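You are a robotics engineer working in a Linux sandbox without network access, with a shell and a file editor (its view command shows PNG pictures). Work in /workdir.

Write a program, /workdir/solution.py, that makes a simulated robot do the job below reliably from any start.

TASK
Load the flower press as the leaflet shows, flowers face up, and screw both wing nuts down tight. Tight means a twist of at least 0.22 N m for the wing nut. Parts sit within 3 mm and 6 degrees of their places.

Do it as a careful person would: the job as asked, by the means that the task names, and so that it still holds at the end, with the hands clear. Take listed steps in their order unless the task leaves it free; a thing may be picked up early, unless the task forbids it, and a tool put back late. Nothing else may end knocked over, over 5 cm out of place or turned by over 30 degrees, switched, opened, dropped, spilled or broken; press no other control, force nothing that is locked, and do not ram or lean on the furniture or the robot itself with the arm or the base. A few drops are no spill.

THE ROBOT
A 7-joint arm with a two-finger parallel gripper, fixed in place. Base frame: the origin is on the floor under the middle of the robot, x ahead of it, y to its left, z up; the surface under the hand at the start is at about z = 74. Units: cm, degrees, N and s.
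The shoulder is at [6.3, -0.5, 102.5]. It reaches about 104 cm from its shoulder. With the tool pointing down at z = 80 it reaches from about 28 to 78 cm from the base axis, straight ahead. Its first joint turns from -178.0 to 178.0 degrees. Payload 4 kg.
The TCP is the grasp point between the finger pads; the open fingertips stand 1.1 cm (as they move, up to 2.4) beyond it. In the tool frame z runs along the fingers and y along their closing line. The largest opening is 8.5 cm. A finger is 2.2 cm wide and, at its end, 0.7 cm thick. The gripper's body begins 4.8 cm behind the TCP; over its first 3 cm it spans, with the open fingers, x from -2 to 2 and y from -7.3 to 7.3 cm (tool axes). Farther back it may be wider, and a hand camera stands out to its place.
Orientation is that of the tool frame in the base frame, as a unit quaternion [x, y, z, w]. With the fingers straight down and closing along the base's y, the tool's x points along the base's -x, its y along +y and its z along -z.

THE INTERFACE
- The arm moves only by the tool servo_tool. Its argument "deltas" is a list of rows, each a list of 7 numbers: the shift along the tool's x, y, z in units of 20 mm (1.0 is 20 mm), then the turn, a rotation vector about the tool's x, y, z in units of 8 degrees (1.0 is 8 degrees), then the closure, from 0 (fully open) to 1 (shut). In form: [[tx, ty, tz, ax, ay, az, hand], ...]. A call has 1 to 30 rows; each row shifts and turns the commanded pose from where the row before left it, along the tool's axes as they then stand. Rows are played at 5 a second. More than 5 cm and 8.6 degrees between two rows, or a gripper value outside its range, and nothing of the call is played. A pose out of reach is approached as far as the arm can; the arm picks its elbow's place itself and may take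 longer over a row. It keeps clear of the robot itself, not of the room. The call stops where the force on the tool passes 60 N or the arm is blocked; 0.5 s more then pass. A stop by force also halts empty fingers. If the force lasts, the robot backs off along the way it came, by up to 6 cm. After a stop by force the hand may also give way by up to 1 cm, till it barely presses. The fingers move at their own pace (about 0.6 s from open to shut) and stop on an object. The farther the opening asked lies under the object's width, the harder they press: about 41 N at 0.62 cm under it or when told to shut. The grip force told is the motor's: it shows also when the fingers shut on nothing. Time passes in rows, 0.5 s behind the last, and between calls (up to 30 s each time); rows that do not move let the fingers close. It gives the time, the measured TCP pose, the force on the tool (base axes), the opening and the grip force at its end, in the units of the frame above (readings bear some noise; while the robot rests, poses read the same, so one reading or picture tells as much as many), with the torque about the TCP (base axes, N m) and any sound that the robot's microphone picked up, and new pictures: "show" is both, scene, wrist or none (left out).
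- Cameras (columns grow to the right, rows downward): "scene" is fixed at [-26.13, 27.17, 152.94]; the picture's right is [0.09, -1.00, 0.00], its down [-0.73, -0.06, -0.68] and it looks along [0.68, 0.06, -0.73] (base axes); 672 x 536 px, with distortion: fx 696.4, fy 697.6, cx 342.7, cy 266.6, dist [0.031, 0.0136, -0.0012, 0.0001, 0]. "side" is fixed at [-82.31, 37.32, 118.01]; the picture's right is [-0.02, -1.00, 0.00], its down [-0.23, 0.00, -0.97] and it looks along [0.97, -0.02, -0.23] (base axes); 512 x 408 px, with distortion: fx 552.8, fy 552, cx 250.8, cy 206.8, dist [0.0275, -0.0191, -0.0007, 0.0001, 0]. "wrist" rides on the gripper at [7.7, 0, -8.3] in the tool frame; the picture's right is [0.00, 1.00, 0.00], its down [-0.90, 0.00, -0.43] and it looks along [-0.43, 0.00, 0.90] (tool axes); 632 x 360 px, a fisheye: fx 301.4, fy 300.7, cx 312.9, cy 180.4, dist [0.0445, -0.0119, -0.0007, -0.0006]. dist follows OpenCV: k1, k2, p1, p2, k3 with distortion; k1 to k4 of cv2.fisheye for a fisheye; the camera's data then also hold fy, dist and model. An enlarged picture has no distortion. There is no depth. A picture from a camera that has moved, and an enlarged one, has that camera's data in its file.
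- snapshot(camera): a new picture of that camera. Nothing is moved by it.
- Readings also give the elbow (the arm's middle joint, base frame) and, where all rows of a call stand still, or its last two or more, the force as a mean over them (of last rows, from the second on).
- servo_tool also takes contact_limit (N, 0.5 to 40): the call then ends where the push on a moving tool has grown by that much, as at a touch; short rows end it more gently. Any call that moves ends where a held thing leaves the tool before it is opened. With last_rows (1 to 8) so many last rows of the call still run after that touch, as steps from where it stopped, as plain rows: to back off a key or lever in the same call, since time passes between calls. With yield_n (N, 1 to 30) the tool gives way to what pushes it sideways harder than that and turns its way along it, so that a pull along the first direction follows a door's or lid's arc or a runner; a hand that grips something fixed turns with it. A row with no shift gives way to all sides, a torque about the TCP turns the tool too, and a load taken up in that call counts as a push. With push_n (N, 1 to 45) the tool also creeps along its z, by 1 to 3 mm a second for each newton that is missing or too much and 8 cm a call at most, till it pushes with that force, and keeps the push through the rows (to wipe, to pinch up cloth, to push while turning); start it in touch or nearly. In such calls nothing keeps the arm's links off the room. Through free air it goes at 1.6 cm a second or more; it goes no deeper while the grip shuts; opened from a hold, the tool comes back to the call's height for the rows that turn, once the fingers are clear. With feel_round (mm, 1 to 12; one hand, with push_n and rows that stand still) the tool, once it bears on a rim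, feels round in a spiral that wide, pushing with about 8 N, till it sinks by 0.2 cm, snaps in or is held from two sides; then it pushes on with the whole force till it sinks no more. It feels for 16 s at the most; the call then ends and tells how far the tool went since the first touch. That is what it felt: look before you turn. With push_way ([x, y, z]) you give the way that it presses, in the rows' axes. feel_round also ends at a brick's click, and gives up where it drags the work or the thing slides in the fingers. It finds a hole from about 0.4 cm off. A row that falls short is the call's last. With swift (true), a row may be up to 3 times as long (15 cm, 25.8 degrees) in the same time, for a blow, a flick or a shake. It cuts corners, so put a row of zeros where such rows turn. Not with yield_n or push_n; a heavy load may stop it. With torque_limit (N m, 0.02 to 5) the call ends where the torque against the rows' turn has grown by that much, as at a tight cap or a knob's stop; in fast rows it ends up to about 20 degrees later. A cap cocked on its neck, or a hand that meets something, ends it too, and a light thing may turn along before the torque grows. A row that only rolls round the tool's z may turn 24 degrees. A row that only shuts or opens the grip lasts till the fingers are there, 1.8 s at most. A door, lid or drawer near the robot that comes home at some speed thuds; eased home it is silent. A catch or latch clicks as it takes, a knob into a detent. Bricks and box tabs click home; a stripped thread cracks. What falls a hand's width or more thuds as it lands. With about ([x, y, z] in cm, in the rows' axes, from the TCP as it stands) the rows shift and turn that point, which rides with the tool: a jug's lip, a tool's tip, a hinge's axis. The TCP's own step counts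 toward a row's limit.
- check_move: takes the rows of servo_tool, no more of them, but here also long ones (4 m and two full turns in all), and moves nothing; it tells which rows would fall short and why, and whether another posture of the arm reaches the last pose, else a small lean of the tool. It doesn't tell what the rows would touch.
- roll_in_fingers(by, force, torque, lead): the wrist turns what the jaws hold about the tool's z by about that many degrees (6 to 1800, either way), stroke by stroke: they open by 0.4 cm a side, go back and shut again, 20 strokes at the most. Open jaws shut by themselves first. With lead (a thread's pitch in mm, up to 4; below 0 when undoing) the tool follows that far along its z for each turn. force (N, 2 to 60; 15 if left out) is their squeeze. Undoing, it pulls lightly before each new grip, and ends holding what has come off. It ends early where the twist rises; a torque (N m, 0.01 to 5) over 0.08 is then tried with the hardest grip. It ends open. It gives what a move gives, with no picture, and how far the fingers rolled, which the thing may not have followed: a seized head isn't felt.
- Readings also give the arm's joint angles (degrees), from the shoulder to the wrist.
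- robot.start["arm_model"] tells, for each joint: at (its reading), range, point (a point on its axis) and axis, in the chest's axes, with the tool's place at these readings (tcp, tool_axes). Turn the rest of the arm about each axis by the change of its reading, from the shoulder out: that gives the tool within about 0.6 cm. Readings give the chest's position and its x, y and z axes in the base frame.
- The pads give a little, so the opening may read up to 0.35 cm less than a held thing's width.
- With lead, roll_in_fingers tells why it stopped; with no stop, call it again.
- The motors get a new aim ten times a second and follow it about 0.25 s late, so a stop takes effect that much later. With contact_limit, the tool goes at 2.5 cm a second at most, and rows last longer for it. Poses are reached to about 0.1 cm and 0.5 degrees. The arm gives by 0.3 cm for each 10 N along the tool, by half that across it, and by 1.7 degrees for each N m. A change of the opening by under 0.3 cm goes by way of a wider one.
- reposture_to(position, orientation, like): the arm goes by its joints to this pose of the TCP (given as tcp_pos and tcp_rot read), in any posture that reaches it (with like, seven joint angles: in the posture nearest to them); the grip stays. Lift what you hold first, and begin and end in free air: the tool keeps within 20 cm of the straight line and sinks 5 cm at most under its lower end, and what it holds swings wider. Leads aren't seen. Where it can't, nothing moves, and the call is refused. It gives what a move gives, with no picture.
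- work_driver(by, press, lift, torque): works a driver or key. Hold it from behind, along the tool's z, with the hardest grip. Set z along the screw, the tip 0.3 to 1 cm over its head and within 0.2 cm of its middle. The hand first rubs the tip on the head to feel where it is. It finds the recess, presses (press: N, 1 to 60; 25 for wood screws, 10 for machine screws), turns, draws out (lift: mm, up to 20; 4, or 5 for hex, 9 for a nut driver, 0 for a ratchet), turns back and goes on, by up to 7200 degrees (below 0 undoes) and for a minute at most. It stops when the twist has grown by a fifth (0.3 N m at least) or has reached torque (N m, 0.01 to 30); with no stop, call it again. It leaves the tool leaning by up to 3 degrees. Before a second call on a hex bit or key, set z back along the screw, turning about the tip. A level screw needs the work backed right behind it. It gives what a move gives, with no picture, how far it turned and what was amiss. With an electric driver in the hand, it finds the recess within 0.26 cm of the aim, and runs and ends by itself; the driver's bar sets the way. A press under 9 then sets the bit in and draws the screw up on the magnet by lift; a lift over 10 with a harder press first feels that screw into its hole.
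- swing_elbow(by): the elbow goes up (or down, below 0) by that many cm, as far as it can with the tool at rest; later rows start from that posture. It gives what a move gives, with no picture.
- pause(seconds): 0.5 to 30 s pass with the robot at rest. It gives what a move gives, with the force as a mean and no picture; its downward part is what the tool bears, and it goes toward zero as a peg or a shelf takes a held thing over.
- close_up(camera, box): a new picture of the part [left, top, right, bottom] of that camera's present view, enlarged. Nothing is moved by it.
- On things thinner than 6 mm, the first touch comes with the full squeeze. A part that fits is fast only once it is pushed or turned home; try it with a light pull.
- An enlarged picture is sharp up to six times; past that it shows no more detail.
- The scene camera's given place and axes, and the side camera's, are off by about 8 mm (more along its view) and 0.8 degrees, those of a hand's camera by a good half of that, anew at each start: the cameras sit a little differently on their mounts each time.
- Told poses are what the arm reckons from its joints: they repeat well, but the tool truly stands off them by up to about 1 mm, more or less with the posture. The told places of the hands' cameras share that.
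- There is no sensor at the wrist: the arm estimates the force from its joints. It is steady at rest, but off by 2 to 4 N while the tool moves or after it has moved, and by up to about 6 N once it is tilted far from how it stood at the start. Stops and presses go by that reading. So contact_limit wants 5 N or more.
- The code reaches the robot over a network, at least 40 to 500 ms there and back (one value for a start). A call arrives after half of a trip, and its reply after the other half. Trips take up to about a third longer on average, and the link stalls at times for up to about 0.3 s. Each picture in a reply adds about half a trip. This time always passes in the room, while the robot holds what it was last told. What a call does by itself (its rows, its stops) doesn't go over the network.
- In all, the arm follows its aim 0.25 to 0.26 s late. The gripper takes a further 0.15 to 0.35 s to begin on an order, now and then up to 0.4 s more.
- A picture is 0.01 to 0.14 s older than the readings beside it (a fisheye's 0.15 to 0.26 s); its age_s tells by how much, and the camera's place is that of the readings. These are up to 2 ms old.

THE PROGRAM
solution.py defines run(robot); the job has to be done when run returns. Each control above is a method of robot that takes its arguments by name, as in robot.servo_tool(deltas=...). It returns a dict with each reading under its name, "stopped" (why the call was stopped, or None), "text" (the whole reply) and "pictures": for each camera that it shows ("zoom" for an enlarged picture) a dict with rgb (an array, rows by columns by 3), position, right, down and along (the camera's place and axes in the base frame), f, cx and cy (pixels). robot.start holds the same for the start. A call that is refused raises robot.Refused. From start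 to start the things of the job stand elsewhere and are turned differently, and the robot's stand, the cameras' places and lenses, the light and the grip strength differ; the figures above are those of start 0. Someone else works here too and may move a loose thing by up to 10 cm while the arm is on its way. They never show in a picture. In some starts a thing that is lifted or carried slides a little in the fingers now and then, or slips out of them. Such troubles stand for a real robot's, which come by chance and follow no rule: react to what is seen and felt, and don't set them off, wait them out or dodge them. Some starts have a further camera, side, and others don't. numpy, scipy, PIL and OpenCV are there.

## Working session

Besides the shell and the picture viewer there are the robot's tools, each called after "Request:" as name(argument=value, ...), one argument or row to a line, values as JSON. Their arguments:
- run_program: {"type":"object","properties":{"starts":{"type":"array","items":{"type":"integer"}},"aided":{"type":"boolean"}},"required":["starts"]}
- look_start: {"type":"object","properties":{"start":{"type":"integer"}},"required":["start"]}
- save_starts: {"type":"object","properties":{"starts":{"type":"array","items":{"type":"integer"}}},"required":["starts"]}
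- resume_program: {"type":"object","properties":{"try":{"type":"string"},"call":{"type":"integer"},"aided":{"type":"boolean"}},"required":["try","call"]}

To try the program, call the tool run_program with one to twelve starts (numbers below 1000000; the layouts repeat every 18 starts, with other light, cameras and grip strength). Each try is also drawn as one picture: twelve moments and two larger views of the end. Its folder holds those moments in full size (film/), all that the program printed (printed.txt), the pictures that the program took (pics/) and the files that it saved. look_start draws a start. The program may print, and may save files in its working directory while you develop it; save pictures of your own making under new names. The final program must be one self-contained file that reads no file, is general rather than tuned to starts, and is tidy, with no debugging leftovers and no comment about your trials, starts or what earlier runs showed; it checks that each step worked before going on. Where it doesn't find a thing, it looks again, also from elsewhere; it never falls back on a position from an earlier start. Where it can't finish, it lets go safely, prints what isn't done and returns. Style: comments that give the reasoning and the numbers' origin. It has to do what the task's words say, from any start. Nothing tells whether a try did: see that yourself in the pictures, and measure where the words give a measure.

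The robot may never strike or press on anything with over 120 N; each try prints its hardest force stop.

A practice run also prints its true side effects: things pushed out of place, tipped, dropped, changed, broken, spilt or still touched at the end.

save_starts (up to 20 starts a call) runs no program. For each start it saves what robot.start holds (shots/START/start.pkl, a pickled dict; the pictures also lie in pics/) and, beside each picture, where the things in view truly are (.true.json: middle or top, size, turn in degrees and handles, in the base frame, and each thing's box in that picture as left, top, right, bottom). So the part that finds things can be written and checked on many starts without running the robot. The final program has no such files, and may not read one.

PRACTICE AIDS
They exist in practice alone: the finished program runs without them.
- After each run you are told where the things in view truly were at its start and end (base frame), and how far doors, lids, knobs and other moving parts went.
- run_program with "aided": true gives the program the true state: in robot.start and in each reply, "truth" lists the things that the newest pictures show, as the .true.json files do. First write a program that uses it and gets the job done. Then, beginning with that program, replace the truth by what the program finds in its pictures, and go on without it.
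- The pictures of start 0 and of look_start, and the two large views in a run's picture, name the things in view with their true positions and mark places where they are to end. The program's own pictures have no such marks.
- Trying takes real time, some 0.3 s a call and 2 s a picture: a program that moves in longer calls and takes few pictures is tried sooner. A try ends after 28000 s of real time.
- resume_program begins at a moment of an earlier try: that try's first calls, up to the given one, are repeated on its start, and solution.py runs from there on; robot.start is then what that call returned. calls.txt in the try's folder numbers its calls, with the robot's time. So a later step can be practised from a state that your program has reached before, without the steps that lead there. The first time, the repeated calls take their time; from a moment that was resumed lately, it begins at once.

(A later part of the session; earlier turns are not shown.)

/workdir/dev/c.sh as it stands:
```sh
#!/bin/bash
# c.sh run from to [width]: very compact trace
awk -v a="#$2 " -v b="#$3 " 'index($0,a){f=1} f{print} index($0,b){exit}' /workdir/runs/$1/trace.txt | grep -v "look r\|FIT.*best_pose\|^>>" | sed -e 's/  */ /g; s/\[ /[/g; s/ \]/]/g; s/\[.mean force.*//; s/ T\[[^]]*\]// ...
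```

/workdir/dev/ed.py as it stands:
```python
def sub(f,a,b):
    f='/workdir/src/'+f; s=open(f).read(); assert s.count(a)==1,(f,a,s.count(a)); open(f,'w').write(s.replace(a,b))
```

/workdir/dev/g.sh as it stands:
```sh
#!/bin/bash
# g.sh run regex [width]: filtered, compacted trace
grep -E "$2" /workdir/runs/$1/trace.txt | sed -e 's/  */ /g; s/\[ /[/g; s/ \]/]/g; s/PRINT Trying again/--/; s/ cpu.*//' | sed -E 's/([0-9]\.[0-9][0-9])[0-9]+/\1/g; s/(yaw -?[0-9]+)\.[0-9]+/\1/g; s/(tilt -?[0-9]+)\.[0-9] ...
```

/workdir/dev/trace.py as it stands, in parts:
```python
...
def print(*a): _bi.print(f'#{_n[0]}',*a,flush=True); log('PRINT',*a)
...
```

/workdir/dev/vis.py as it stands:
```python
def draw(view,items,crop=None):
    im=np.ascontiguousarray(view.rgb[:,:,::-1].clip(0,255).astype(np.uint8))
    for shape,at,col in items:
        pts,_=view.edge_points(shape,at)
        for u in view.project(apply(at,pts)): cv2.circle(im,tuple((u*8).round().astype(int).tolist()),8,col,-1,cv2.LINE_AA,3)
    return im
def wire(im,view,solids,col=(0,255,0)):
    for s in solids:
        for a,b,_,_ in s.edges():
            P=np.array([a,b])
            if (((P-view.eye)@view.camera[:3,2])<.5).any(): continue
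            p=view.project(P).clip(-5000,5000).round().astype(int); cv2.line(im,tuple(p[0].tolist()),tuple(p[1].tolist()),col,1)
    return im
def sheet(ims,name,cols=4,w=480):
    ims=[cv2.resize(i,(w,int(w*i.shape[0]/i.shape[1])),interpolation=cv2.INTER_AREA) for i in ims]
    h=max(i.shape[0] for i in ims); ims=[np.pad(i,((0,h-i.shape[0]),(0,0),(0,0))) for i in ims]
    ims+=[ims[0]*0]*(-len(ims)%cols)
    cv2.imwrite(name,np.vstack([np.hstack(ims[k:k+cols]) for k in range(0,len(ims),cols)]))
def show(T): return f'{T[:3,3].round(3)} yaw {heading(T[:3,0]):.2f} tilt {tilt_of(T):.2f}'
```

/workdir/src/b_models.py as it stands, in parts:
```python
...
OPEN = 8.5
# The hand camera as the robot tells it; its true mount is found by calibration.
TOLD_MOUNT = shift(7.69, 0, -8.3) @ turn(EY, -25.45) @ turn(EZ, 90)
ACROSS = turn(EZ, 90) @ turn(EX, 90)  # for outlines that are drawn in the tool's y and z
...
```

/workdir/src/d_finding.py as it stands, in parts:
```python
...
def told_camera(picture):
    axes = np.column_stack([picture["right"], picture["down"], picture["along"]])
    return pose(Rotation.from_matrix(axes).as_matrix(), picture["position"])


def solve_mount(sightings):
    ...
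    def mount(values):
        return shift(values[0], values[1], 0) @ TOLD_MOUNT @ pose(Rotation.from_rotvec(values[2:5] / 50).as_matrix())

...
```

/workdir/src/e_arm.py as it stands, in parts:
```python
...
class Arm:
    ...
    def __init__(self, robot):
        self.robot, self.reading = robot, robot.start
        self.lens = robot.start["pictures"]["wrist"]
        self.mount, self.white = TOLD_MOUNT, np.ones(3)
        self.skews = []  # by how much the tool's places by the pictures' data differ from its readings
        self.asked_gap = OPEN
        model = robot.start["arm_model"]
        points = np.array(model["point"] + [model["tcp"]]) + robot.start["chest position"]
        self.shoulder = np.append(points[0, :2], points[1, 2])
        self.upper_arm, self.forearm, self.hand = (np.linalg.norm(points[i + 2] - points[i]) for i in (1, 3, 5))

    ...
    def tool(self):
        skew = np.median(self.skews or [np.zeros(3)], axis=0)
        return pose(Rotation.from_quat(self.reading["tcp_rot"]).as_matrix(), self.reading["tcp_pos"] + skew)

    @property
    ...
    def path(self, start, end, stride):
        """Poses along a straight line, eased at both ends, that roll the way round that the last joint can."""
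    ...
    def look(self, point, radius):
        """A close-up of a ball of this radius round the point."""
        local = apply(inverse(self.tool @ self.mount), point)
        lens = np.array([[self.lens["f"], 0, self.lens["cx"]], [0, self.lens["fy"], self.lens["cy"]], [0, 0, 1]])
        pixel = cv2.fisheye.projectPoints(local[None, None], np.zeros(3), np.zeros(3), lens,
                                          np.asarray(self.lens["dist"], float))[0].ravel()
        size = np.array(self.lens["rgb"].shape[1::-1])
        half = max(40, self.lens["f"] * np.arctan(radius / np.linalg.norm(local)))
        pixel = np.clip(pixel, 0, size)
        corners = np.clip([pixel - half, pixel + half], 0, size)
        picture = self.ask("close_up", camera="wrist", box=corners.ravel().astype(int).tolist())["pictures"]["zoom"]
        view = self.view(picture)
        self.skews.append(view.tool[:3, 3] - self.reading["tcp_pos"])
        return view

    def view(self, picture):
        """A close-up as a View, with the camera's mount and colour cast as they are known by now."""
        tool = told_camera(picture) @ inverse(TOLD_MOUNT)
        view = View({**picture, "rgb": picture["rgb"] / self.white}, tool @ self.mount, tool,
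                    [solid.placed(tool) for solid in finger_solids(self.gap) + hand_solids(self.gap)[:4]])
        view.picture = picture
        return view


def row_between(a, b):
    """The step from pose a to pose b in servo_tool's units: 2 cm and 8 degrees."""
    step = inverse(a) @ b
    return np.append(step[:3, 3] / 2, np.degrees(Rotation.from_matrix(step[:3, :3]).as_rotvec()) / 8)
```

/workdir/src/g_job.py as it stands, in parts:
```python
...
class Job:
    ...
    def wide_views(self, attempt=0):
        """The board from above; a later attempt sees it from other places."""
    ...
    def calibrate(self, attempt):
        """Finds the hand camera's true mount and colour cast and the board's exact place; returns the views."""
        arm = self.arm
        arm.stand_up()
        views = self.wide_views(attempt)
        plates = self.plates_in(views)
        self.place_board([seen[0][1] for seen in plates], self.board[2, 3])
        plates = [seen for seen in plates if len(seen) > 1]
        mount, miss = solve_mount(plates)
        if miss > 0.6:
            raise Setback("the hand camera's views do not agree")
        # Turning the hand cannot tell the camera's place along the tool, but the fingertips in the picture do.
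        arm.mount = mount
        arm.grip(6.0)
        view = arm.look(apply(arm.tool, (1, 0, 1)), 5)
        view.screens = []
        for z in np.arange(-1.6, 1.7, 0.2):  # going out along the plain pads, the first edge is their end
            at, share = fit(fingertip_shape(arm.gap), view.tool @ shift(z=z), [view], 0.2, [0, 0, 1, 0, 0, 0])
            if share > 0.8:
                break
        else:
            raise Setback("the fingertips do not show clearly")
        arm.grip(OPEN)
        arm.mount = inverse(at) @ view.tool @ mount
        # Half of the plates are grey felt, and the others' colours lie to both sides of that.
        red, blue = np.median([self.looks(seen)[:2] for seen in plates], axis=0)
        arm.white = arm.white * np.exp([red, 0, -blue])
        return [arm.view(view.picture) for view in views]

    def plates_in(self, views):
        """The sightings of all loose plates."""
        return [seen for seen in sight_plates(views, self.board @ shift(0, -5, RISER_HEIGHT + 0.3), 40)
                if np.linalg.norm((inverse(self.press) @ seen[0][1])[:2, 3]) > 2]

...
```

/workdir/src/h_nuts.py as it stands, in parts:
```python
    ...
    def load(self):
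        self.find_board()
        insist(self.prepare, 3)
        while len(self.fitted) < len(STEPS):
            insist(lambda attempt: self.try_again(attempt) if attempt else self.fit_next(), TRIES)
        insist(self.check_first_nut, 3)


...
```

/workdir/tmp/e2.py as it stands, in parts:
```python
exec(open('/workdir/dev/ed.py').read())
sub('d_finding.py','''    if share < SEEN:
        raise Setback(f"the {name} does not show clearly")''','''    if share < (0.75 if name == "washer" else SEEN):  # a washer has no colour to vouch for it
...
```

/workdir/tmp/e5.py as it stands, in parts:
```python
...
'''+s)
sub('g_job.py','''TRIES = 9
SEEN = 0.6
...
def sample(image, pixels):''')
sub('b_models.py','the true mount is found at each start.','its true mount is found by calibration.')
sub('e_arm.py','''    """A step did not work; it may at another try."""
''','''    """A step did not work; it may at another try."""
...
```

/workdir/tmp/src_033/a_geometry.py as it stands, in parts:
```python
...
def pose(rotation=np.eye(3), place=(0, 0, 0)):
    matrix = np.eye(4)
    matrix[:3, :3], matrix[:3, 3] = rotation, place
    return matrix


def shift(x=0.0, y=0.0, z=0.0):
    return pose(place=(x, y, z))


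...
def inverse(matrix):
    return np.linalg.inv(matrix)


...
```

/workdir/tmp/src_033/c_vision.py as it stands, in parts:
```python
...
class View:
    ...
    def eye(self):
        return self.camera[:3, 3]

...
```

View /workdir/tmp/m.png

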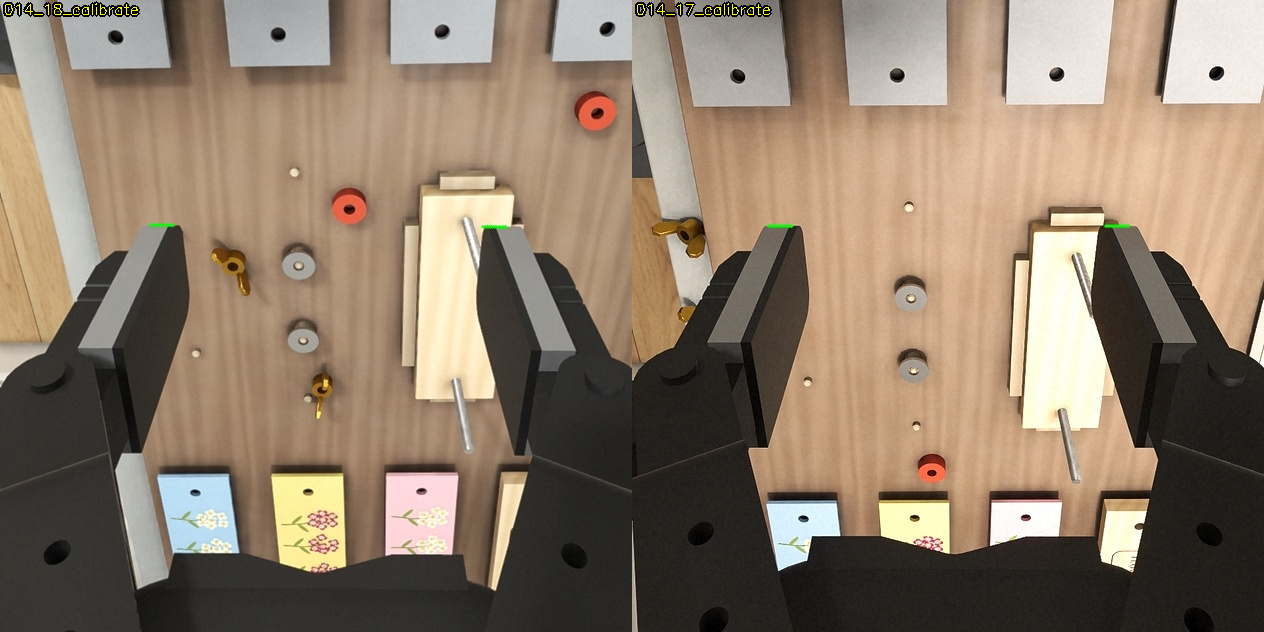

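```bash
cd /workdir; cat dev/off.py dev/load.py; cat > tmp/a1.py <<'EOF'
import pickle,glob,re,numpy as np
from scipy.spatial.transform import Rotation
np.set_printoptions(precision=2,suppress=True,linewidth=200)
for run in sorted(glob.glob('runs/03[23]_start*')):
    fs=sorted(glob.glob(run+'/state_*.pkl'),key=lambda f:int(re.findall(r'state_(\d+)',f)[0]))
    d=pickle.load(open(fs[0],'rb'))
    b=d['board']; 
    small={n:np.round(np.mean([a[2,3] for m,a in d['loose'] if m==n]),2) for n in ('washer',)}
    g=lambda v,o:(v-o+1.7678)%3.5355-1.7678
    print(run[5:],'board z',round(b[2,3]-75.2,2),'washer z',round(small['washer']-76.1,2),'mount',d['mount'][:3,3]-[7.69,0,-8.3],'skew',d['skew'],'press xy',d['press'][:2,3], [g(d['press'][0,3],49.85).round(2),g(d['press'][1,3],32.17).round(2)])
EOF
python3 tmp/a1.py
```

```text
# offline helpers: exec(open('/workdir/dev/off.py').read())
exec(open('/workdir/dev/load.py').read())
import subprocess
def loadview(f,mount=None,white=None):
    d=pickle.load(open(f,'rb')); cam=d['camera'] if mount is None else d['tool']@mount
    v=View({**d,'rgb':d['rgb']/(d['white'] if white is None else white)},cam,d['tool'],[s.placed(d['tool']) for s in finger_solids(d['gap'])+hand_solids(d['gap'])[:4]]); v.point=d['point']; v.name=f; return v
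def state(run,k=0): return pickle.load(open(sorted(glob.glob(f'/workdir/runs/{run}/state_*'),key=lambda f:int(f.split('_')[-1][:-4]))[k],'rb'))
class Fake:
    def __init__(s,d): s.start=d
def settool(A,T): A.reading=dict(A.reading,tcp_pos=T[:3,3],tcp_rot=Rotation.from_matrix(T[:3,:3]).as_quat())
def offjob(run,n):
    st=int(run.split('start')[1])%18; J=Job(Fake(pickle.load(open(f'/workdir/shots/{st}/start.pkl','rb')))); d=pickle.load(open(f'/workdir/runs/{run}/state_{n}.pkl','rb'))
    J.board,J.press=d['board'],d['press']; J.arm.mount,J.arm.white=d['mount'],d['white']; J.loose=[Part(*p) for p in d['loose']]; J.fitted=[Part(*p) for p in d['fitted']]; return J
import glob,pickle,time,sys,json
_src=''.join(open(f).read() for f in sorted(glob.glob('/workdir/src/*.py'))+['/workdir/dev/vis.py'])
open('/workdir/tmp/all.py','w').write(_src)
exec(compile(_src,'/workdir/tmp/all.py','exec'))
np.set_printoptions(precision=3,suppress=True,linewidth=170)
sys.path.insert(0,'/workdir/tmp')
032_start32 board z -0.17 washer z -0.11 mount [ 0.4  -0.23 -0.38] skew [-0.07 -0.02 -0.02] press xy [49.75 32.13] [np.float64(-0.1), np.float64(-0.04)]
032_start33 board z -0.02 washer z 0.0 mount [-0.17  0.35 -0.13] skew [ 0.01 -0.1  -0.03] press xy [46.39 35.7 ] [np.float64(0.07), np.float64(-0.01)]
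032_start34 board z -0.13 washer z -0.11 mount [-0.41 -0.13  0.85] skew [ 0.08 -0.02 -0.03] press xy [50.04 32.06] [np.float64(0.19), np.float64(-0.11)]
032_start35 board z -0.11 washer z -0.08 mount [ 0.71  0.08 -0.6 ] skew [ 0.08  0.03 -0.04] press xy [56.98 39.29] [np.float64(0.06), np.float64(0.05)]
032_start36 board z -0.11 washer z -0.11 mount [-0.05  0.2   0.29] skew [-0.02 -0.07 -0.03] press xy [46.3  35.61] [np.float64(-0.02), np.float64(-0.09)]
032_start43 board z -0.13 washer z -0.11 mount [ 0.7  -0.36  0.01] skew [-0.02 -0.08 -0.01] press xy [53.35 35.54] [np.float64(-0.03), np.float64(-0.17)]
032_start46 board z -0.2 washer z -0.17 mount [ 0.41 -0.02  0.43] skew [-0.09 -0.01 -0.03] press xy [46.23 49.76] [np.float64(-0.08), np.float64(-0.08)]
032_start48 board z -0.1 washer z -0.03 mount [ 0.63  0.4  -0.59] skew [-0.06  0.04 -0.03] press xy [42.76 39.27] [np.float64(-0.02), np.float64(0.03)]
033_start50 board z -0.17 washer z -0.15 mount [ 0.49  0.41 -1.39] skew [ 0.02 -0.23 -0.45] press xy [49.93 32.12] [np.float64(0.08), np.float64(-0.05)]
033_start51 board z -0.08 washer z -0.03 mount [ 0.14 -0.27 -0.49] skew [-0.08 -0.04 -0.02] press xy [46.27 35.75] [np.float64(-0.04), np.float64(0.05)]
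033_start52 board z -0.06 washer z 0.04 mount [-0.42 -0.01  0.68] skew [-0.03 -0.08 -0.02] press xy [49.89 32.14] [np.float64(0.04), np.float64(-0.03)]
033_start53 board z -0.11 washer z -0.13 mount [-0.5  -0.34  0.65] skew [ 0.05 -0.   -0.01] press xy [56.97 39.2 ] [np.float64(0.04), np.float64(-0.04)]
033_start54 board z -0.13 washer z -0.1 mount [-0.11  0.2   0.04] skew [-0.06 -0.04 -0.02] press xy [46.26 35.69] [np.float64(-0.05), np.float64(-0.01)]
033_start55 board z -0.02 washer z -0.02 mount [ 0.71 -0.2  -0.33] skew [-0.08  0.04 -0.03] press xy [53.31 35.74] [np.float64(-0.08), np.float64(0.04)]
033_start56 board z -0.17 washer z -0.08 mount [-0.18  0.03  0.18] skew [ 0.1  -0.01 -0.04] press xy [50.01 46.31] [np.float64(0.16), np.float64(-0.01)]
033_start57 board z -0.06 washer z -0.03 mount [ 0.11 -0.04 -1.31] skew [ 0.09 -0.05 -0.11] press xy [42.9  46.32] [np.float64(0.12), np.float64(0.0)]
033_start58 board z -0.06 washer z -0.03 mount [-0.06 -0.29 -0.05] skew [ 0.06 -0.01 -0.02] press xy [46.38 35.71] [np.float64(0.07), np.float64(0.01)]
033_start59 board z -0.19 washer z -0.13 mount [ 0.34 -0.05 -0.02] skew [-0.03 -0.08 -0.04] press xy [56.87 32.06] [np.float64(-0.05), np.float64(-0.11)]
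033_start60 board z 0.0 washer z 0.03 mount [-0.23 -0.28  0.29] skew [-0.    0.06 -0.02] press xy [53.51 28.73] [np.float64(0.12), np.float64(0.1)]
033_start61 board z -0.11 washer z -0.13 mount [0.11 0.34 0.23] skew [-0.02  0.05 -0.02] press xy [53.43 35.82] [np.float64(0.05), np.float64(0.11)]
```

```bash
cd /workdir; cat > tmp/a2.py <<'EOF'
import pickle,glob,re,numpy as np,sys
np.set_printoptions(precision=3,suppress=True,linewidth=200)
for run in ['033_start50','033_start57','033_start51','033_start52','032_start34','032_start35']:
    last=None; A=[];B=[];K=[]
    for l in open(f'runs/{run}/trace.txt'):
        m=re.match(r'\s+#(\d+) t\S+ (\S+) .*? p\[([^\]]*)\]',l)
        if m: last=np.array(eval(m[3])); kind=m[2]; continue
        m=re.match(r'\s+#(\d+) look',l)
        if m:
            T=pickle.load(open(f'runs/{run}/views/{int(m[1]):04d}.pkl','rb'))['tool']
            A.append(np.hstack([np.eye(3),T[:3,:3]])); B.append(T[:3,3]-last); K.append(kind)
    A=np.array(A);B=np.array(B)
    x=np.linalg.lstsq(np.vstack(A),B.ravel(),rcond=None)[0]; r=B-A@x
    print(run,len(B),'world',x[:3],'tool',x[3:],'rms',r.std(0),'max',np.abs(r).max(0))
    print('   first7', np.linalg.lstsq(np.vstack(A[:7])[:,[0,1,3,4,5]],B[:7].ravel(),rcond=None)[0], {k:np.round(r[np.array(K)==k].std(),3) for k in set(K)})
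EOF
python3 tmp/a2.py; python3 - <<'EOF'
import pickle,glob,numpy as np
from scipy.spatial.transform import Rotation as R
np.set_printoptions(precision=3,suppress=True,linewidth=200)
for f in sorted(glob.glob('/workdir/shots/*/start.pkl'),key=lambda f:int(f.split('/')[-2]))[:26]:
    s=pickle.load(open(f,'rb')); p=s['pictures']['wrist']; Rt=R.from_quat(s['tcp_rot']).as_matrix()
    C=np.column_stack([p['right'],p['down'],p['along']])
    print(f.split('/')[-2], Rt.T@(np.array(p['position'])-s['tcp_pos']), (Rt.T@C)[:,2], s['tcp_rot'], end=' | ' if int(f.split('/')[-2])%2==0 else '\n')
EOF
```

```text
033_start50 197 world [-0.02  -0.07  -0.045] tool [-0.212 -0.004  0.413] rms [0.014 0.016 0.016] max [0.044 0.045 0.051]
   first7 [-0.009 -0.067 -0.209 -0.002  0.447] {'grip': np.float64(0.022), 'follow': np.float64(0.015)}
033_start57 103 world [ 0.058 -0.017  0.041] tool [-0.051 -0.001  0.149] rms [0.013 0.017 0.017] max [0.03  0.055 0.04 ]
   first7 [ 0.055 -0.017 -0.05  -0.012  0.107] {'grip': np.float64(0.018), 'follow': np.float64(0.015)}
033_start51 104 world [-0.07  -0.033 -0.126] tool [-0.005 -0.008 -0.094] rms [0.019 0.015 0.024] max [0.115 0.036 0.14 ]
   first7 [-0.069 -0.038  0.001 -0.003  0.023] {'grip': np.float64(0.016), 'follow': np.float64(0.021)}
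033_start52 111 world [-0.028 -0.083  0.162] tool [-0.005  0.004  0.194] rms [0.014 0.015 0.017] max [0.041 0.045 0.04 ]
   first7 [-0.017 -0.079 -0.003  0.     0.024] {'grip': np.float64(0.014), 'follow': np.float64(0.016)}
032_start34 103 world [ 0.086 -0.02  -0.211] tool [-0.009 -0.007 -0.179] rms [0.015 0.017 0.018] max [0.034 0.048 0.039]
   first7 [ 0.081 -0.019 -0.011 -0.002  0.025] {'grip': np.float64(0.017), 'follow': np.float64(0.017)}
032_start35 105 world [ 0.075  0.036 -0.02 ] tool [-0.006  0.     0.009] rms [0.015 0.013 0.021] max [0.043 0.034 0.053]
   first7 [ 0.068  0.036 -0.008  0.006  0.025] {'grip': np.float64(0.018), 'follow': np.float64(0.016)}
0 [ 7.72 -0.09 -8.25] [-0.429 -0.001  0.903] [0.0, 1.0, 0.0, 0.0] | 1 [ 7.59  0.02 -8.28] [-0.43   0.001  0.903] [0.0, 1.0, 0.0, 0.0]
2 [ 7.65  0.08 -8.26] [-0.429  0.001  0.903] [0.0, 1.0, 0.0, 0.0] | 3 [ 7.75 -0.03 -8.25] [-0.43   0.     0.903] [0.0, 1.0, 0.0, 0.0]
4 [ 7.75   0.031 -8.27 ] [-0.43  -0.     0.903] [0.001, 1.0, 0.001, 0.0] | 5 [ 7.78 -0.05 -8.27] [-0.43   0.001  0.903] [0.0, 1.0, 0.0, 0.0]
6 [ 7.76   0.026 -8.27 ] [-0.429  0.001  0.903] [-0.001, 1.0, 0.0, 0.0] | 7 [ 7.65  -0.061 -8.25 ] [-0.43   0.001  0.903] [0.002, 1.0, 0.0, 0.0]
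8 [ 7.614  0.04  -8.235] [-0.429  0.001  0.903] [0.0, 1.0, 0.0, 0.001] | 9 [ 7.61  -0.005 -8.27 ] [-0.431  0.     0.902] [-0.001, 1.0, 0.0, 0.0]
10 [ 7.787 -0.014 -8.274] [-0.432 -0.001  0.902] [-0.001, 1.0, 0.0, -0.001] | 11 [ 7.72 -0.09 -8.26] [-0.43  -0.001  0.903] [0.0, 1.0, 0.0, 0.0]
12 [ 7.74  0.04 -8.27] [-0.429 -0.001  0.903] [0.0, 1.0, 0.0, 0.0] | 13 [ 7.63  -0.001 -8.25 ] [-0.429  0.002  0.903] [-0.001, 1.0, -0.001, 0.0]
14 [ 7.75   0.039 -8.21 ] [-0.429 -0.     0.903] [-0.001, 1.0, -0.001, 0.0] | 15 [ 7.727 -0.05  -8.275] [-0.431 -0.     0.902] [0.0, 1.0, 0.0, -0.001]
16 [ 7.77  -0.079 -8.27 ] [-0.43   0.     0.903] [0.001, 1.0, 0.001, 0.0] | 17 [ 7.67  0.06 -8.26] [-0.432 -0.     0.902] [0.0, 1.0, 0.0, 0.0]
18 [ 7.717  0.006 -8.331] [-0.428  0.001  0.904] [0.002, 1.0, 0.001, 0.002] | 19 [ 7.64  0.01 -8.27] [-0.432 -0.001  0.902] [0.0, 1.0, 0.0, 0.0]
20 [ 7.63  0.01 -8.25] [-0.43   0.001  0.903] [0.0, 1.0, 0.0, 0.0] | 21 [ 7.66  0.04 -8.28] [-0.429  0.002  0.903] [0.0, 1.0, 0.0, 0.0]
23 [ 7.637  0.019 -8.245] [-0.431  0.001  0.902] [0.002, 1.0, 0.0, -0.001]
24 [ 7.584 -0.004 -8.255] [-0.43   0.002  0.903] [0.0, 1.0, 0.001, 0.001] | 26 [ 7.7   0.07 -8.28] [-0.431 -0.     0.903] [0.0, 1.0, 0.0, 0.0] | 27 [ 7.647  0.033 -8.255] [-0.43  -0.     0.903] [0.0, 1.0, -0.001, -0.001]
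```

```bash
cd /workdir; cat > tmp/e.py <<'EOF'
import sys; sys.path.insert(0,'/workdir/dev')
from ed import sub
sub('e_arm.py','''        self.mount, self.white = TOLD_MOUNT, np.ones(3)
        self.skews = []  # by how much the tool's places by the pictures' data differ from its readings
''','''        self.mount, self.white = NOMINAL_MOUNT, np.ones(3)
        self.told_mount, self.told_room = NOMINAL_MOUNT, np.eye(4)  # they turn a picture's data into the tool's pose
''')
sub('e_arm.py','''        skew = np.median(self.skews or [np.zeros(3)], axis=0)
        return pose(Rotation.from_quat(self.reading["tcp_rot"]).as_matrix(), self.reading["tcp_pos"] + skew)
''','''        return pose(Rotation.from_quat(self.reading["tcp_rot"]).as_matrix(), self.reading["tcp_pos"])
''')
sub('e_arm.py','''        view = self.view(picture)
        self.skews.append(view.tool[:3, 3] - self.reading["tcp_pos"])
        return view
''','''        return self.view({**picture, "tcp_pos": self.reading["tcp_pos"]})
''')
sub('e_arm.py','''        tool = told_camera(picture) @ inverse(TOLD_MOUNT)
''','''        tool = inverse(self.told_room) @ told_camera(picture) @ inverse(self.told_mount)
''')
sub('e_arm.py','''        view.picture = picture
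        return view
''','''        view.picture = picture
        return view

    def match_readings(self, views):
        """Makes the pictures' data agree with the tool's readings; returns the views anew.

        They differ by a shift that stays in the room and by one that rides with the tool, of up to 5 mm. Views
        straight down with several headings tell the two apart; what is vertical is taken to ride with the tool.
        """
        ways = np.vstack([np.hstack([np.eye(3, 2), view.tool[:3, :3]]) for view in views])
        misses = np.concatenate([view.tool[:3, 3] - view.picture["tcp_pos"] for view in views])
        shifts = np.linalg.lstsq(ways, misses, rcond=None)[0]
        self.told_room, self.told_mount = self.told_room @ shift(*shifts[:2]), shift(*shifts[2:]) @ self.told_mount
        return [self.view(view.picture) for view in views]
''')
sub('b_models.py','''# The hand camera as the robot tells it; its true mount is found by calibration.
TOLD_MOUNT =''','''# The hand camera as the robot's description gives it; its true mount is found by calibration.
NOMINAL_MOUNT =''')
sub('d_finding.py','''        return shift(values[0], values[1], 0) @ TOLD_MOUNT @ pose(Rotation.from_rotvec(values[2:5] / 50).as_matrix())''',
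'''        return shift(values[0], values[1], 0) @ NOMINAL_MOUNT @ pose(Rotation.from_rotvec(values[2:5] / 50).as_matrix())''')
sub('g_job.py','''        views = self.wide_views(attempt)
        plates = self.plates_in(views)
''','''        views = arm.match_readings(self.wide_views(attempt))
        plates = self.plates_in(views)
''')
EOF
python3 tmp/e.py; grep -n "TOLD_MOUNT\|skew" src/*.py dev/{trace,vis,off,cont,inject}.py | cut -c1-170; awk 'length>120{print FILENAME":"FNR": "$0}' src/*.py
```

```text
src/f_planning.py:114:        # Taking it off its middle, or askew, brings a far plate within reach. Askew, its lower edge is the one
src/f_planning.py:116:        return [(apply(turn(EX, skew), EY), 5.0,
src/f_planning.py:117:                 apply(shift(x, 0, half) @ turn(EX, skew), -2.5 * abs(np.sin(np.radians(skew))) * EZ),
src/f_planning.py:118:                 half, half + 0.4, abs(x) / 6 + abs(skew) / 8)
src/f_planning.py:119:                for x in (0, -1.6, 1.6, -3.2, 3.2, -4.8, 4.8, -6.4, 6.4) for skew in range(-28, 29, 4)]
dev/trace.py:48:            A=self.arm; _pk.dump(dict(board=self.board,press=self.press,loose=[(p.name,p.at) for p in self.loose],fitted=[(p.name,p.at) for p in self.fitt
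dev/trace.py:60:    m,e=_sm(s); log('MOUNT',[len(x) for x in s],m[:3,3],np.degrees(Rotation.from_matrix((inverse(TOLD_MOUNT)@m)[:3,:3]).as_rotvec()),e); return m,e
dev/trace.py:67:    d=_pk.load(open(f,'rb')); A=job.arm; job.board,job.press=d['board'],d['press']; A.mount,A.white,A.skews,A.asked_gap=d['mount'],d['white'],[d['skew']],
```

```bash
cd /workdir; dev/c.sh 033_start52 66 72 170; echo ....; dev/g.sh 033_start52 "note_plates|FIT.*note_plates|inspect|GRASP" 150 | head -28; echo; dev/c.sh 033_start56 62 66 170;  dev/g.sh 033_start56 "FIT.*note_plates|GRASP" 150 | head -22
```

```text
 #66 grip n=1 p[49.91, 32.18, 78.79] F[0.9, 0.5, 0.2] gap 6.11 0.1 
 #67 follow n=7 p[49.97, 32.2, 81.75] F[0.7, 0.2, -0.7] gap 6.11 0.0 
 #68 grip n=1 p[49.97, 32.2, 81.74] F[0.7, 0.4, -0.6] gap 8.51 0.0 
 #69 follow n=5 p[51.24, 30.89, 88.96] F[0.5, 0.2, -0.2] gap 8.51 0.1 
FIT 81 check_seated other share 0.92 at [0.01 -0.05 0.01] yaw -0.05 tilt 0.00 moved [-0.03 -0.00 0.] [0. 0. -0.1]
FIT 82 check_seated felt pad share 0.85 at [0.03 0.00 1.43] yaw -0.15 tilt 0.21 moved [0.05 0.01 0.02] [0. -0.2 -0.1]
LOOKS [4.62 -0.00 -0.01 0.]
GRASP none [12.96 17.43 -0.36] yaw 4.41 tilt 6.42
!! take: there was no room to take the yellow card
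!! fit_next: there was no room to take the yellow card
PRINT Trying again: there was no room to take the yellow card.
 #71 follow n=6 p[51.29, 30.81, 91.47] F[-0.4, 1.1, -0.8] gap 8.51 0.0 
 #72 grip n=1 p[51.28, 30.81, 91.46] F[-0.4, 1.0, -0.8] gap 8.51 0.0 
....
>> note_plates
FIT 5 note_plates felt pad share 0.98 at [-22.58 6.15 0.76] yaw 0 tilt 0 moved [0.00 -0.01 -0.01] [-0.1 0.3 0.]
FIT 6 note_plates felt pad share 0.98 at [-22.58 6.15 0.76] yaw 0 tilt 0 moved [0.01 0.01 0.02] [0.1 -0.3 -0.1]
FIT 7 note_plates felt pad share 0.98 at [-22.58 6.16 0.76] yaw 0 tilt 0 moved [0.01 -0.22 0.30] [-0.9 -0.9 -0.3]
FIT 8 note_plates felt pad share 0.98 at [-22.58 6.16 0.76] yaw 0 tilt 0 moved [0.13 -0.28 0.22] [-0.3 -0.2 -0.1]
FIT 9 note_plates blue card share 1.00 at [22.58 -17.81 0.68] yaw 0 tilt 0 moved [0.08 -0.15 -0.03] [-0.6 0.2 -0.1]
FIT 10 note_plates blue card share 1.00 at [22.59 -17.80 0.69] yaw 0 tilt 0 moved [-0.02 -0.02 -0.08] [0.1 0.3 -0.2]
FIT 11 note_plates blue card share 1.00 at [22.59 -17.80 0.69] yaw 0 tilt 0 moved [-0.01 -0.06 -0.09] [0.1 0.5 -0.2]
FIT 12 note_plates pink card share 1.00 at [22.53 -1.74 0.76] yaw 0 tilt 0 moved [0.06 -0.08 -0.] [-0.6 0.1 -0.]
FIT 13 note_plates pink card share 1.00 at [22.53 -1.74 0.76] yaw 0 tilt 0 moved [-0.00 0.00 -0.02] [-0.3 -0.1 0.1]
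FIT 14 note_plates pink card share 1.00 at [22.53 -1.74 0.76] yaw 0 tilt 0 moved [0.00 -0.02 -0.05] [-0.8 0.3 -0.]
FIT 15 note_plates pink card share 1.00 at [22.53 -1.74 0.76] yaw 0 tilt 0 moved [0.02 -0.00 -0.01] [-0.4 0.1 -0.]
FIT 16 note_plates pink card share 1.00 at [22.53 -1.74 0.76] yaw 0 tilt 0 moved [0.00 0.01 0.03] [0.7 0.3 -0.]
FIT 17 note_plates felt pad share 0.94 at [-22.53 -17.89 0.69] yaw 0 tilt 0 moved [-0.01 -0.01 -0.01] [0.2 0.2 -0.1]
FIT 18 note_plates felt pad share 0.94 at [-22.53 -17.89 0.69] yaw 0 tilt 0 moved [-0.03 -0.03 -0.07] [0.4 -0. 0.1]
FIT 19 note_plates felt pad share 0.94 at [-22.53 -17.9 0.69] yaw 0 tilt 0 moved [0.25 -0.11 0.17] [0.2 -0.2 0.1]
FIT 20 note_plates felt pad share 0.97 at [-22.55 -9.88 0.73] yaw 0 tilt 0 moved [0.00 -0.01 0.03] [0.3 0.6 -0.1]
FIT 21 note_plates felt pad share 0.97 at [-22.55 -9.88 0.73] yaw 0 tilt 0 moved [0.01 0.02 0.03] [-0.1 -0.5 0.1]
FIT 22 note_plates felt pad share 0.97 at [-22.55 -9.88 0.73] yaw 0 tilt 0 moved [0.05 -0.02 0.12] [0.8 -0.5 0.1]
FIT 23 note_plates felt pad share 0.97 at [-22.55 -9.88 0.73] yaw 0 tilt 0 moved [0.10 -0.06 0.12] [1. -0.2 0.1]
FIT 24 note_plates felt pad share 0.97 at [-22.55 -9.88 0.73] yaw 0 tilt 0 moved [0.12 -0.02 0.12] [0.4 -0.3 0.1]
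FIT 25 note_plates felt pad share 0.97 at [-22.56 -1.86 0.76] yaw 0 tilt 0 moved [-0.00 -0.02 0.01] [0.4 0.3 -0.]
FIT 26 note_plates felt pad share 0.97 at [-22.56 -1.86 0.76] yaw 0 tilt 0 moved [0.00 0.01 0.03] [-0.2 -0.3 0.]
FIT 27 note_plates felt pad share 0.97 at [-22.56 -1.86 0.76] yaw 0 tilt 0 moved [-0.01 -0.01 0.03] [-0. -0.1 0.]
FIT 28 note_plates felt pad share 0.97 at [-22.56 -1.86 0.76] yaw 0 tilt 0 moved [-0.03 0.00 0.05] [0.2 -0.1 0.1]
FIT 29 note_plates felt pad share 0.97 at [-22.56 -1.86 0.76] yaw 0 tilt 0 moved [0.05 -0.01 0.07] [1.2 -0.3 -0.]
FIT 30 note_plates lid share 0.72 at [23.07 6.47 0.27] yaw 0 tilt 2 moved [0.01 0.03 -0.07] [1.2 0.6 0.1]
FIT 31 note_plates lid share 0.84 at [22.51 6.28 0.74] yaw 0 tilt 0 moved [0.00 0.01 -0.03] [0.8 -0.4 -0.1]

 #62 grip n=1 p[49.9, 46.31, 81.75] F[0.8, 1.4, -0.5] gap 8.53 0.1 
 #63 follow n=5 p[51.36, 44.98, 88.82] F[1.8, -0.6, -2.0] gap 8.53 0.0 
FIT 76 check_seated other share 0.91 at [0.01 0.02 0.01] yaw 0.05 tilt 0.00 moved [-0.00 0.00 0.] [0. 0. 0.]
FIT 77 check_seated felt pad share 0.91 at [-0.01 0.03 1.42] yaw -0.26 tilt 0.25 moved [-0.01 0.02 0.00] [-0. -0.2 -0.3]
LOOKS [4.76 -0.00 0.01 0.]
GRASP none [13.24 17.40 -0.08] yaw 2.37 tilt 3.21
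!! take: there was no room to take the yellow card
!! fit_next: there was no room to take the yellow card
PRINT Trying again: there was no room to take the yellow card.
 #65 follow n=6 p[51.39, 44.93, 91.29] F[1.4, -0.8, -0.9] gap 8.53 0.0 
 #66 grip n=1 p[51.39, 44.93, 91.29] F[2.0, -0.9, -0.8] gap 8.53 0.0 
FIT 8 note_plates blue card share 1.00 at [22.21 -17.92 0.61] yaw -0 tilt 0 moved [-0.01 -0.02 0.00] [0.4 0.2 -0.2]
FIT 9 note_plates blue card share 1.00 at [22.21 -17.92 0.60] yaw -0 tilt 0 moved [-0.06 0.22 0.27] [1.6 0.5 -0.1]
FIT 10 note_plates blue card share 1.00 at [22.21 -17.92 0.61] yaw -0 tilt 0 moved [0.01 -0.03 0.01] [0.2 0.2 -0.2]
FIT 11 note_plates blue card share 1.00 at [22.21 -17.92 0.61] yaw -0 tilt 0 moved [-0.01 -0.00 -0.06] [0.4 0.1 -0.]
FIT 12 note_plates felt pad share 0.98 at [-22.72 -1.65 0.65] yaw -0 tilt 0 moved [0.01 -0.00 0.04] [0.1 -0.3 -0.]
FIT 13 note_plates felt pad share 0.98 at [-22.72 -1.65 0.65] yaw -0 tilt 0 moved [0.03 -0.06 0.17] [-0.4 -0.3 -0.]
FIT 14 note_plates felt pad share 0.98 at [-22.72 -1.64 0.65] yaw -0 tilt 0 moved [0.00 0.01 -0.00] [0. -0.4 -0.]
FIT 15 note_plates felt pad share 0.98 at [-22.72 -1.65 0.65] yaw -0 tilt 0 moved [-0.01 -0.02 0.03] [0.1 0.4 0.]
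FIT 16 note_plates felt pad share 0.99 at [-22.77 -9.66 0.61] yaw -0 tilt 1 moved [0.30 -0.08 0.43] [1.2 -1.2 0.4]
FIT 17 note_plates felt pad share 0.99 at [-22.77 -9.66 0.61] yaw -0 tilt 1 moved [0.03 -0.01 0.10] [1. -0.1 0.1]
FIT 18 note_plates felt pad share 0.99 at [-22.77 -9.66 0.61] yaw -0 tilt 1 moved [0.01 0.02 0.02] [-0. -0.5 0.1]
FIT 19 note_plates felt pad share 0.99 at [-22.77 -9.66 0.61] yaw -0 tilt 1 moved [-0. -0.00 0.00] [1.3 0.4 -0.1]
FIT 20 note_plates felt pad share 0.99 at [-22.81 -17.68 0.57] yaw -0 tilt 0 moved [-0.07 -0.01 -0.05] [-0.1 -0.1 0.]
FIT 21 note_plates felt pad share 0.99 at [-22.81 -17.68 0.57] yaw -0 tilt 0 moved [0.24 -0.01 0.34] [1.1 -1. 0.4]
FIT 22 note_plates felt pad share 0.99 at [-22.81 -17.68 0.57] yaw -0 tilt 0 moved [-0.00 -0.00 -0.02] [0.1 -0.1 0.1]
FIT 23 note_plates felt pad share 0.99 at [-22.81 -17.68 0.57] yaw -0 tilt 0 moved [-0.00 0.00 -0.00] [0. 0.3 -0.1]
FIT 24 note_plates pink card share 1.00 at [22.29 -1.88 0.66] yaw -0 tilt 0 moved [-0.01 -0.01 0.06] [-0.2 0.3 -0.]
FIT 25 note_plates pink card share 1.00 at [22.29 -1.88 0.66] yaw -0 tilt 0 moved [0.02 -0.00 0.02] [-0.1 0.3 -0.]
FIT 26 note_plates pink card share 1.00 at [22.29 -1.88 0.66] yaw -0 tilt 0 moved [-0.01 0.01 -0.02] [-0. -0. 0.]
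FIT 27 note_plates lid share 0.91 at [22.34 6.10 0.70] yaw -0 tilt 0 moved [-0.00 -0.01 0.07] [-0.2 0.6 0.2]
FIT 28 note_plates lid share 0.91 at [22.34 6.10 0.70] yaw -0 tilt 0 moved [-0.03 -0.00 0.02] [-0.2 -0.1 -0.]
FIT 29 note_plates yellow card share 0.73 at [13.13 17.35 -0.24] yaw 2 tilt 3 moved [-0.00 0.00 -0.08] [1. 0.8 -0.3]
```

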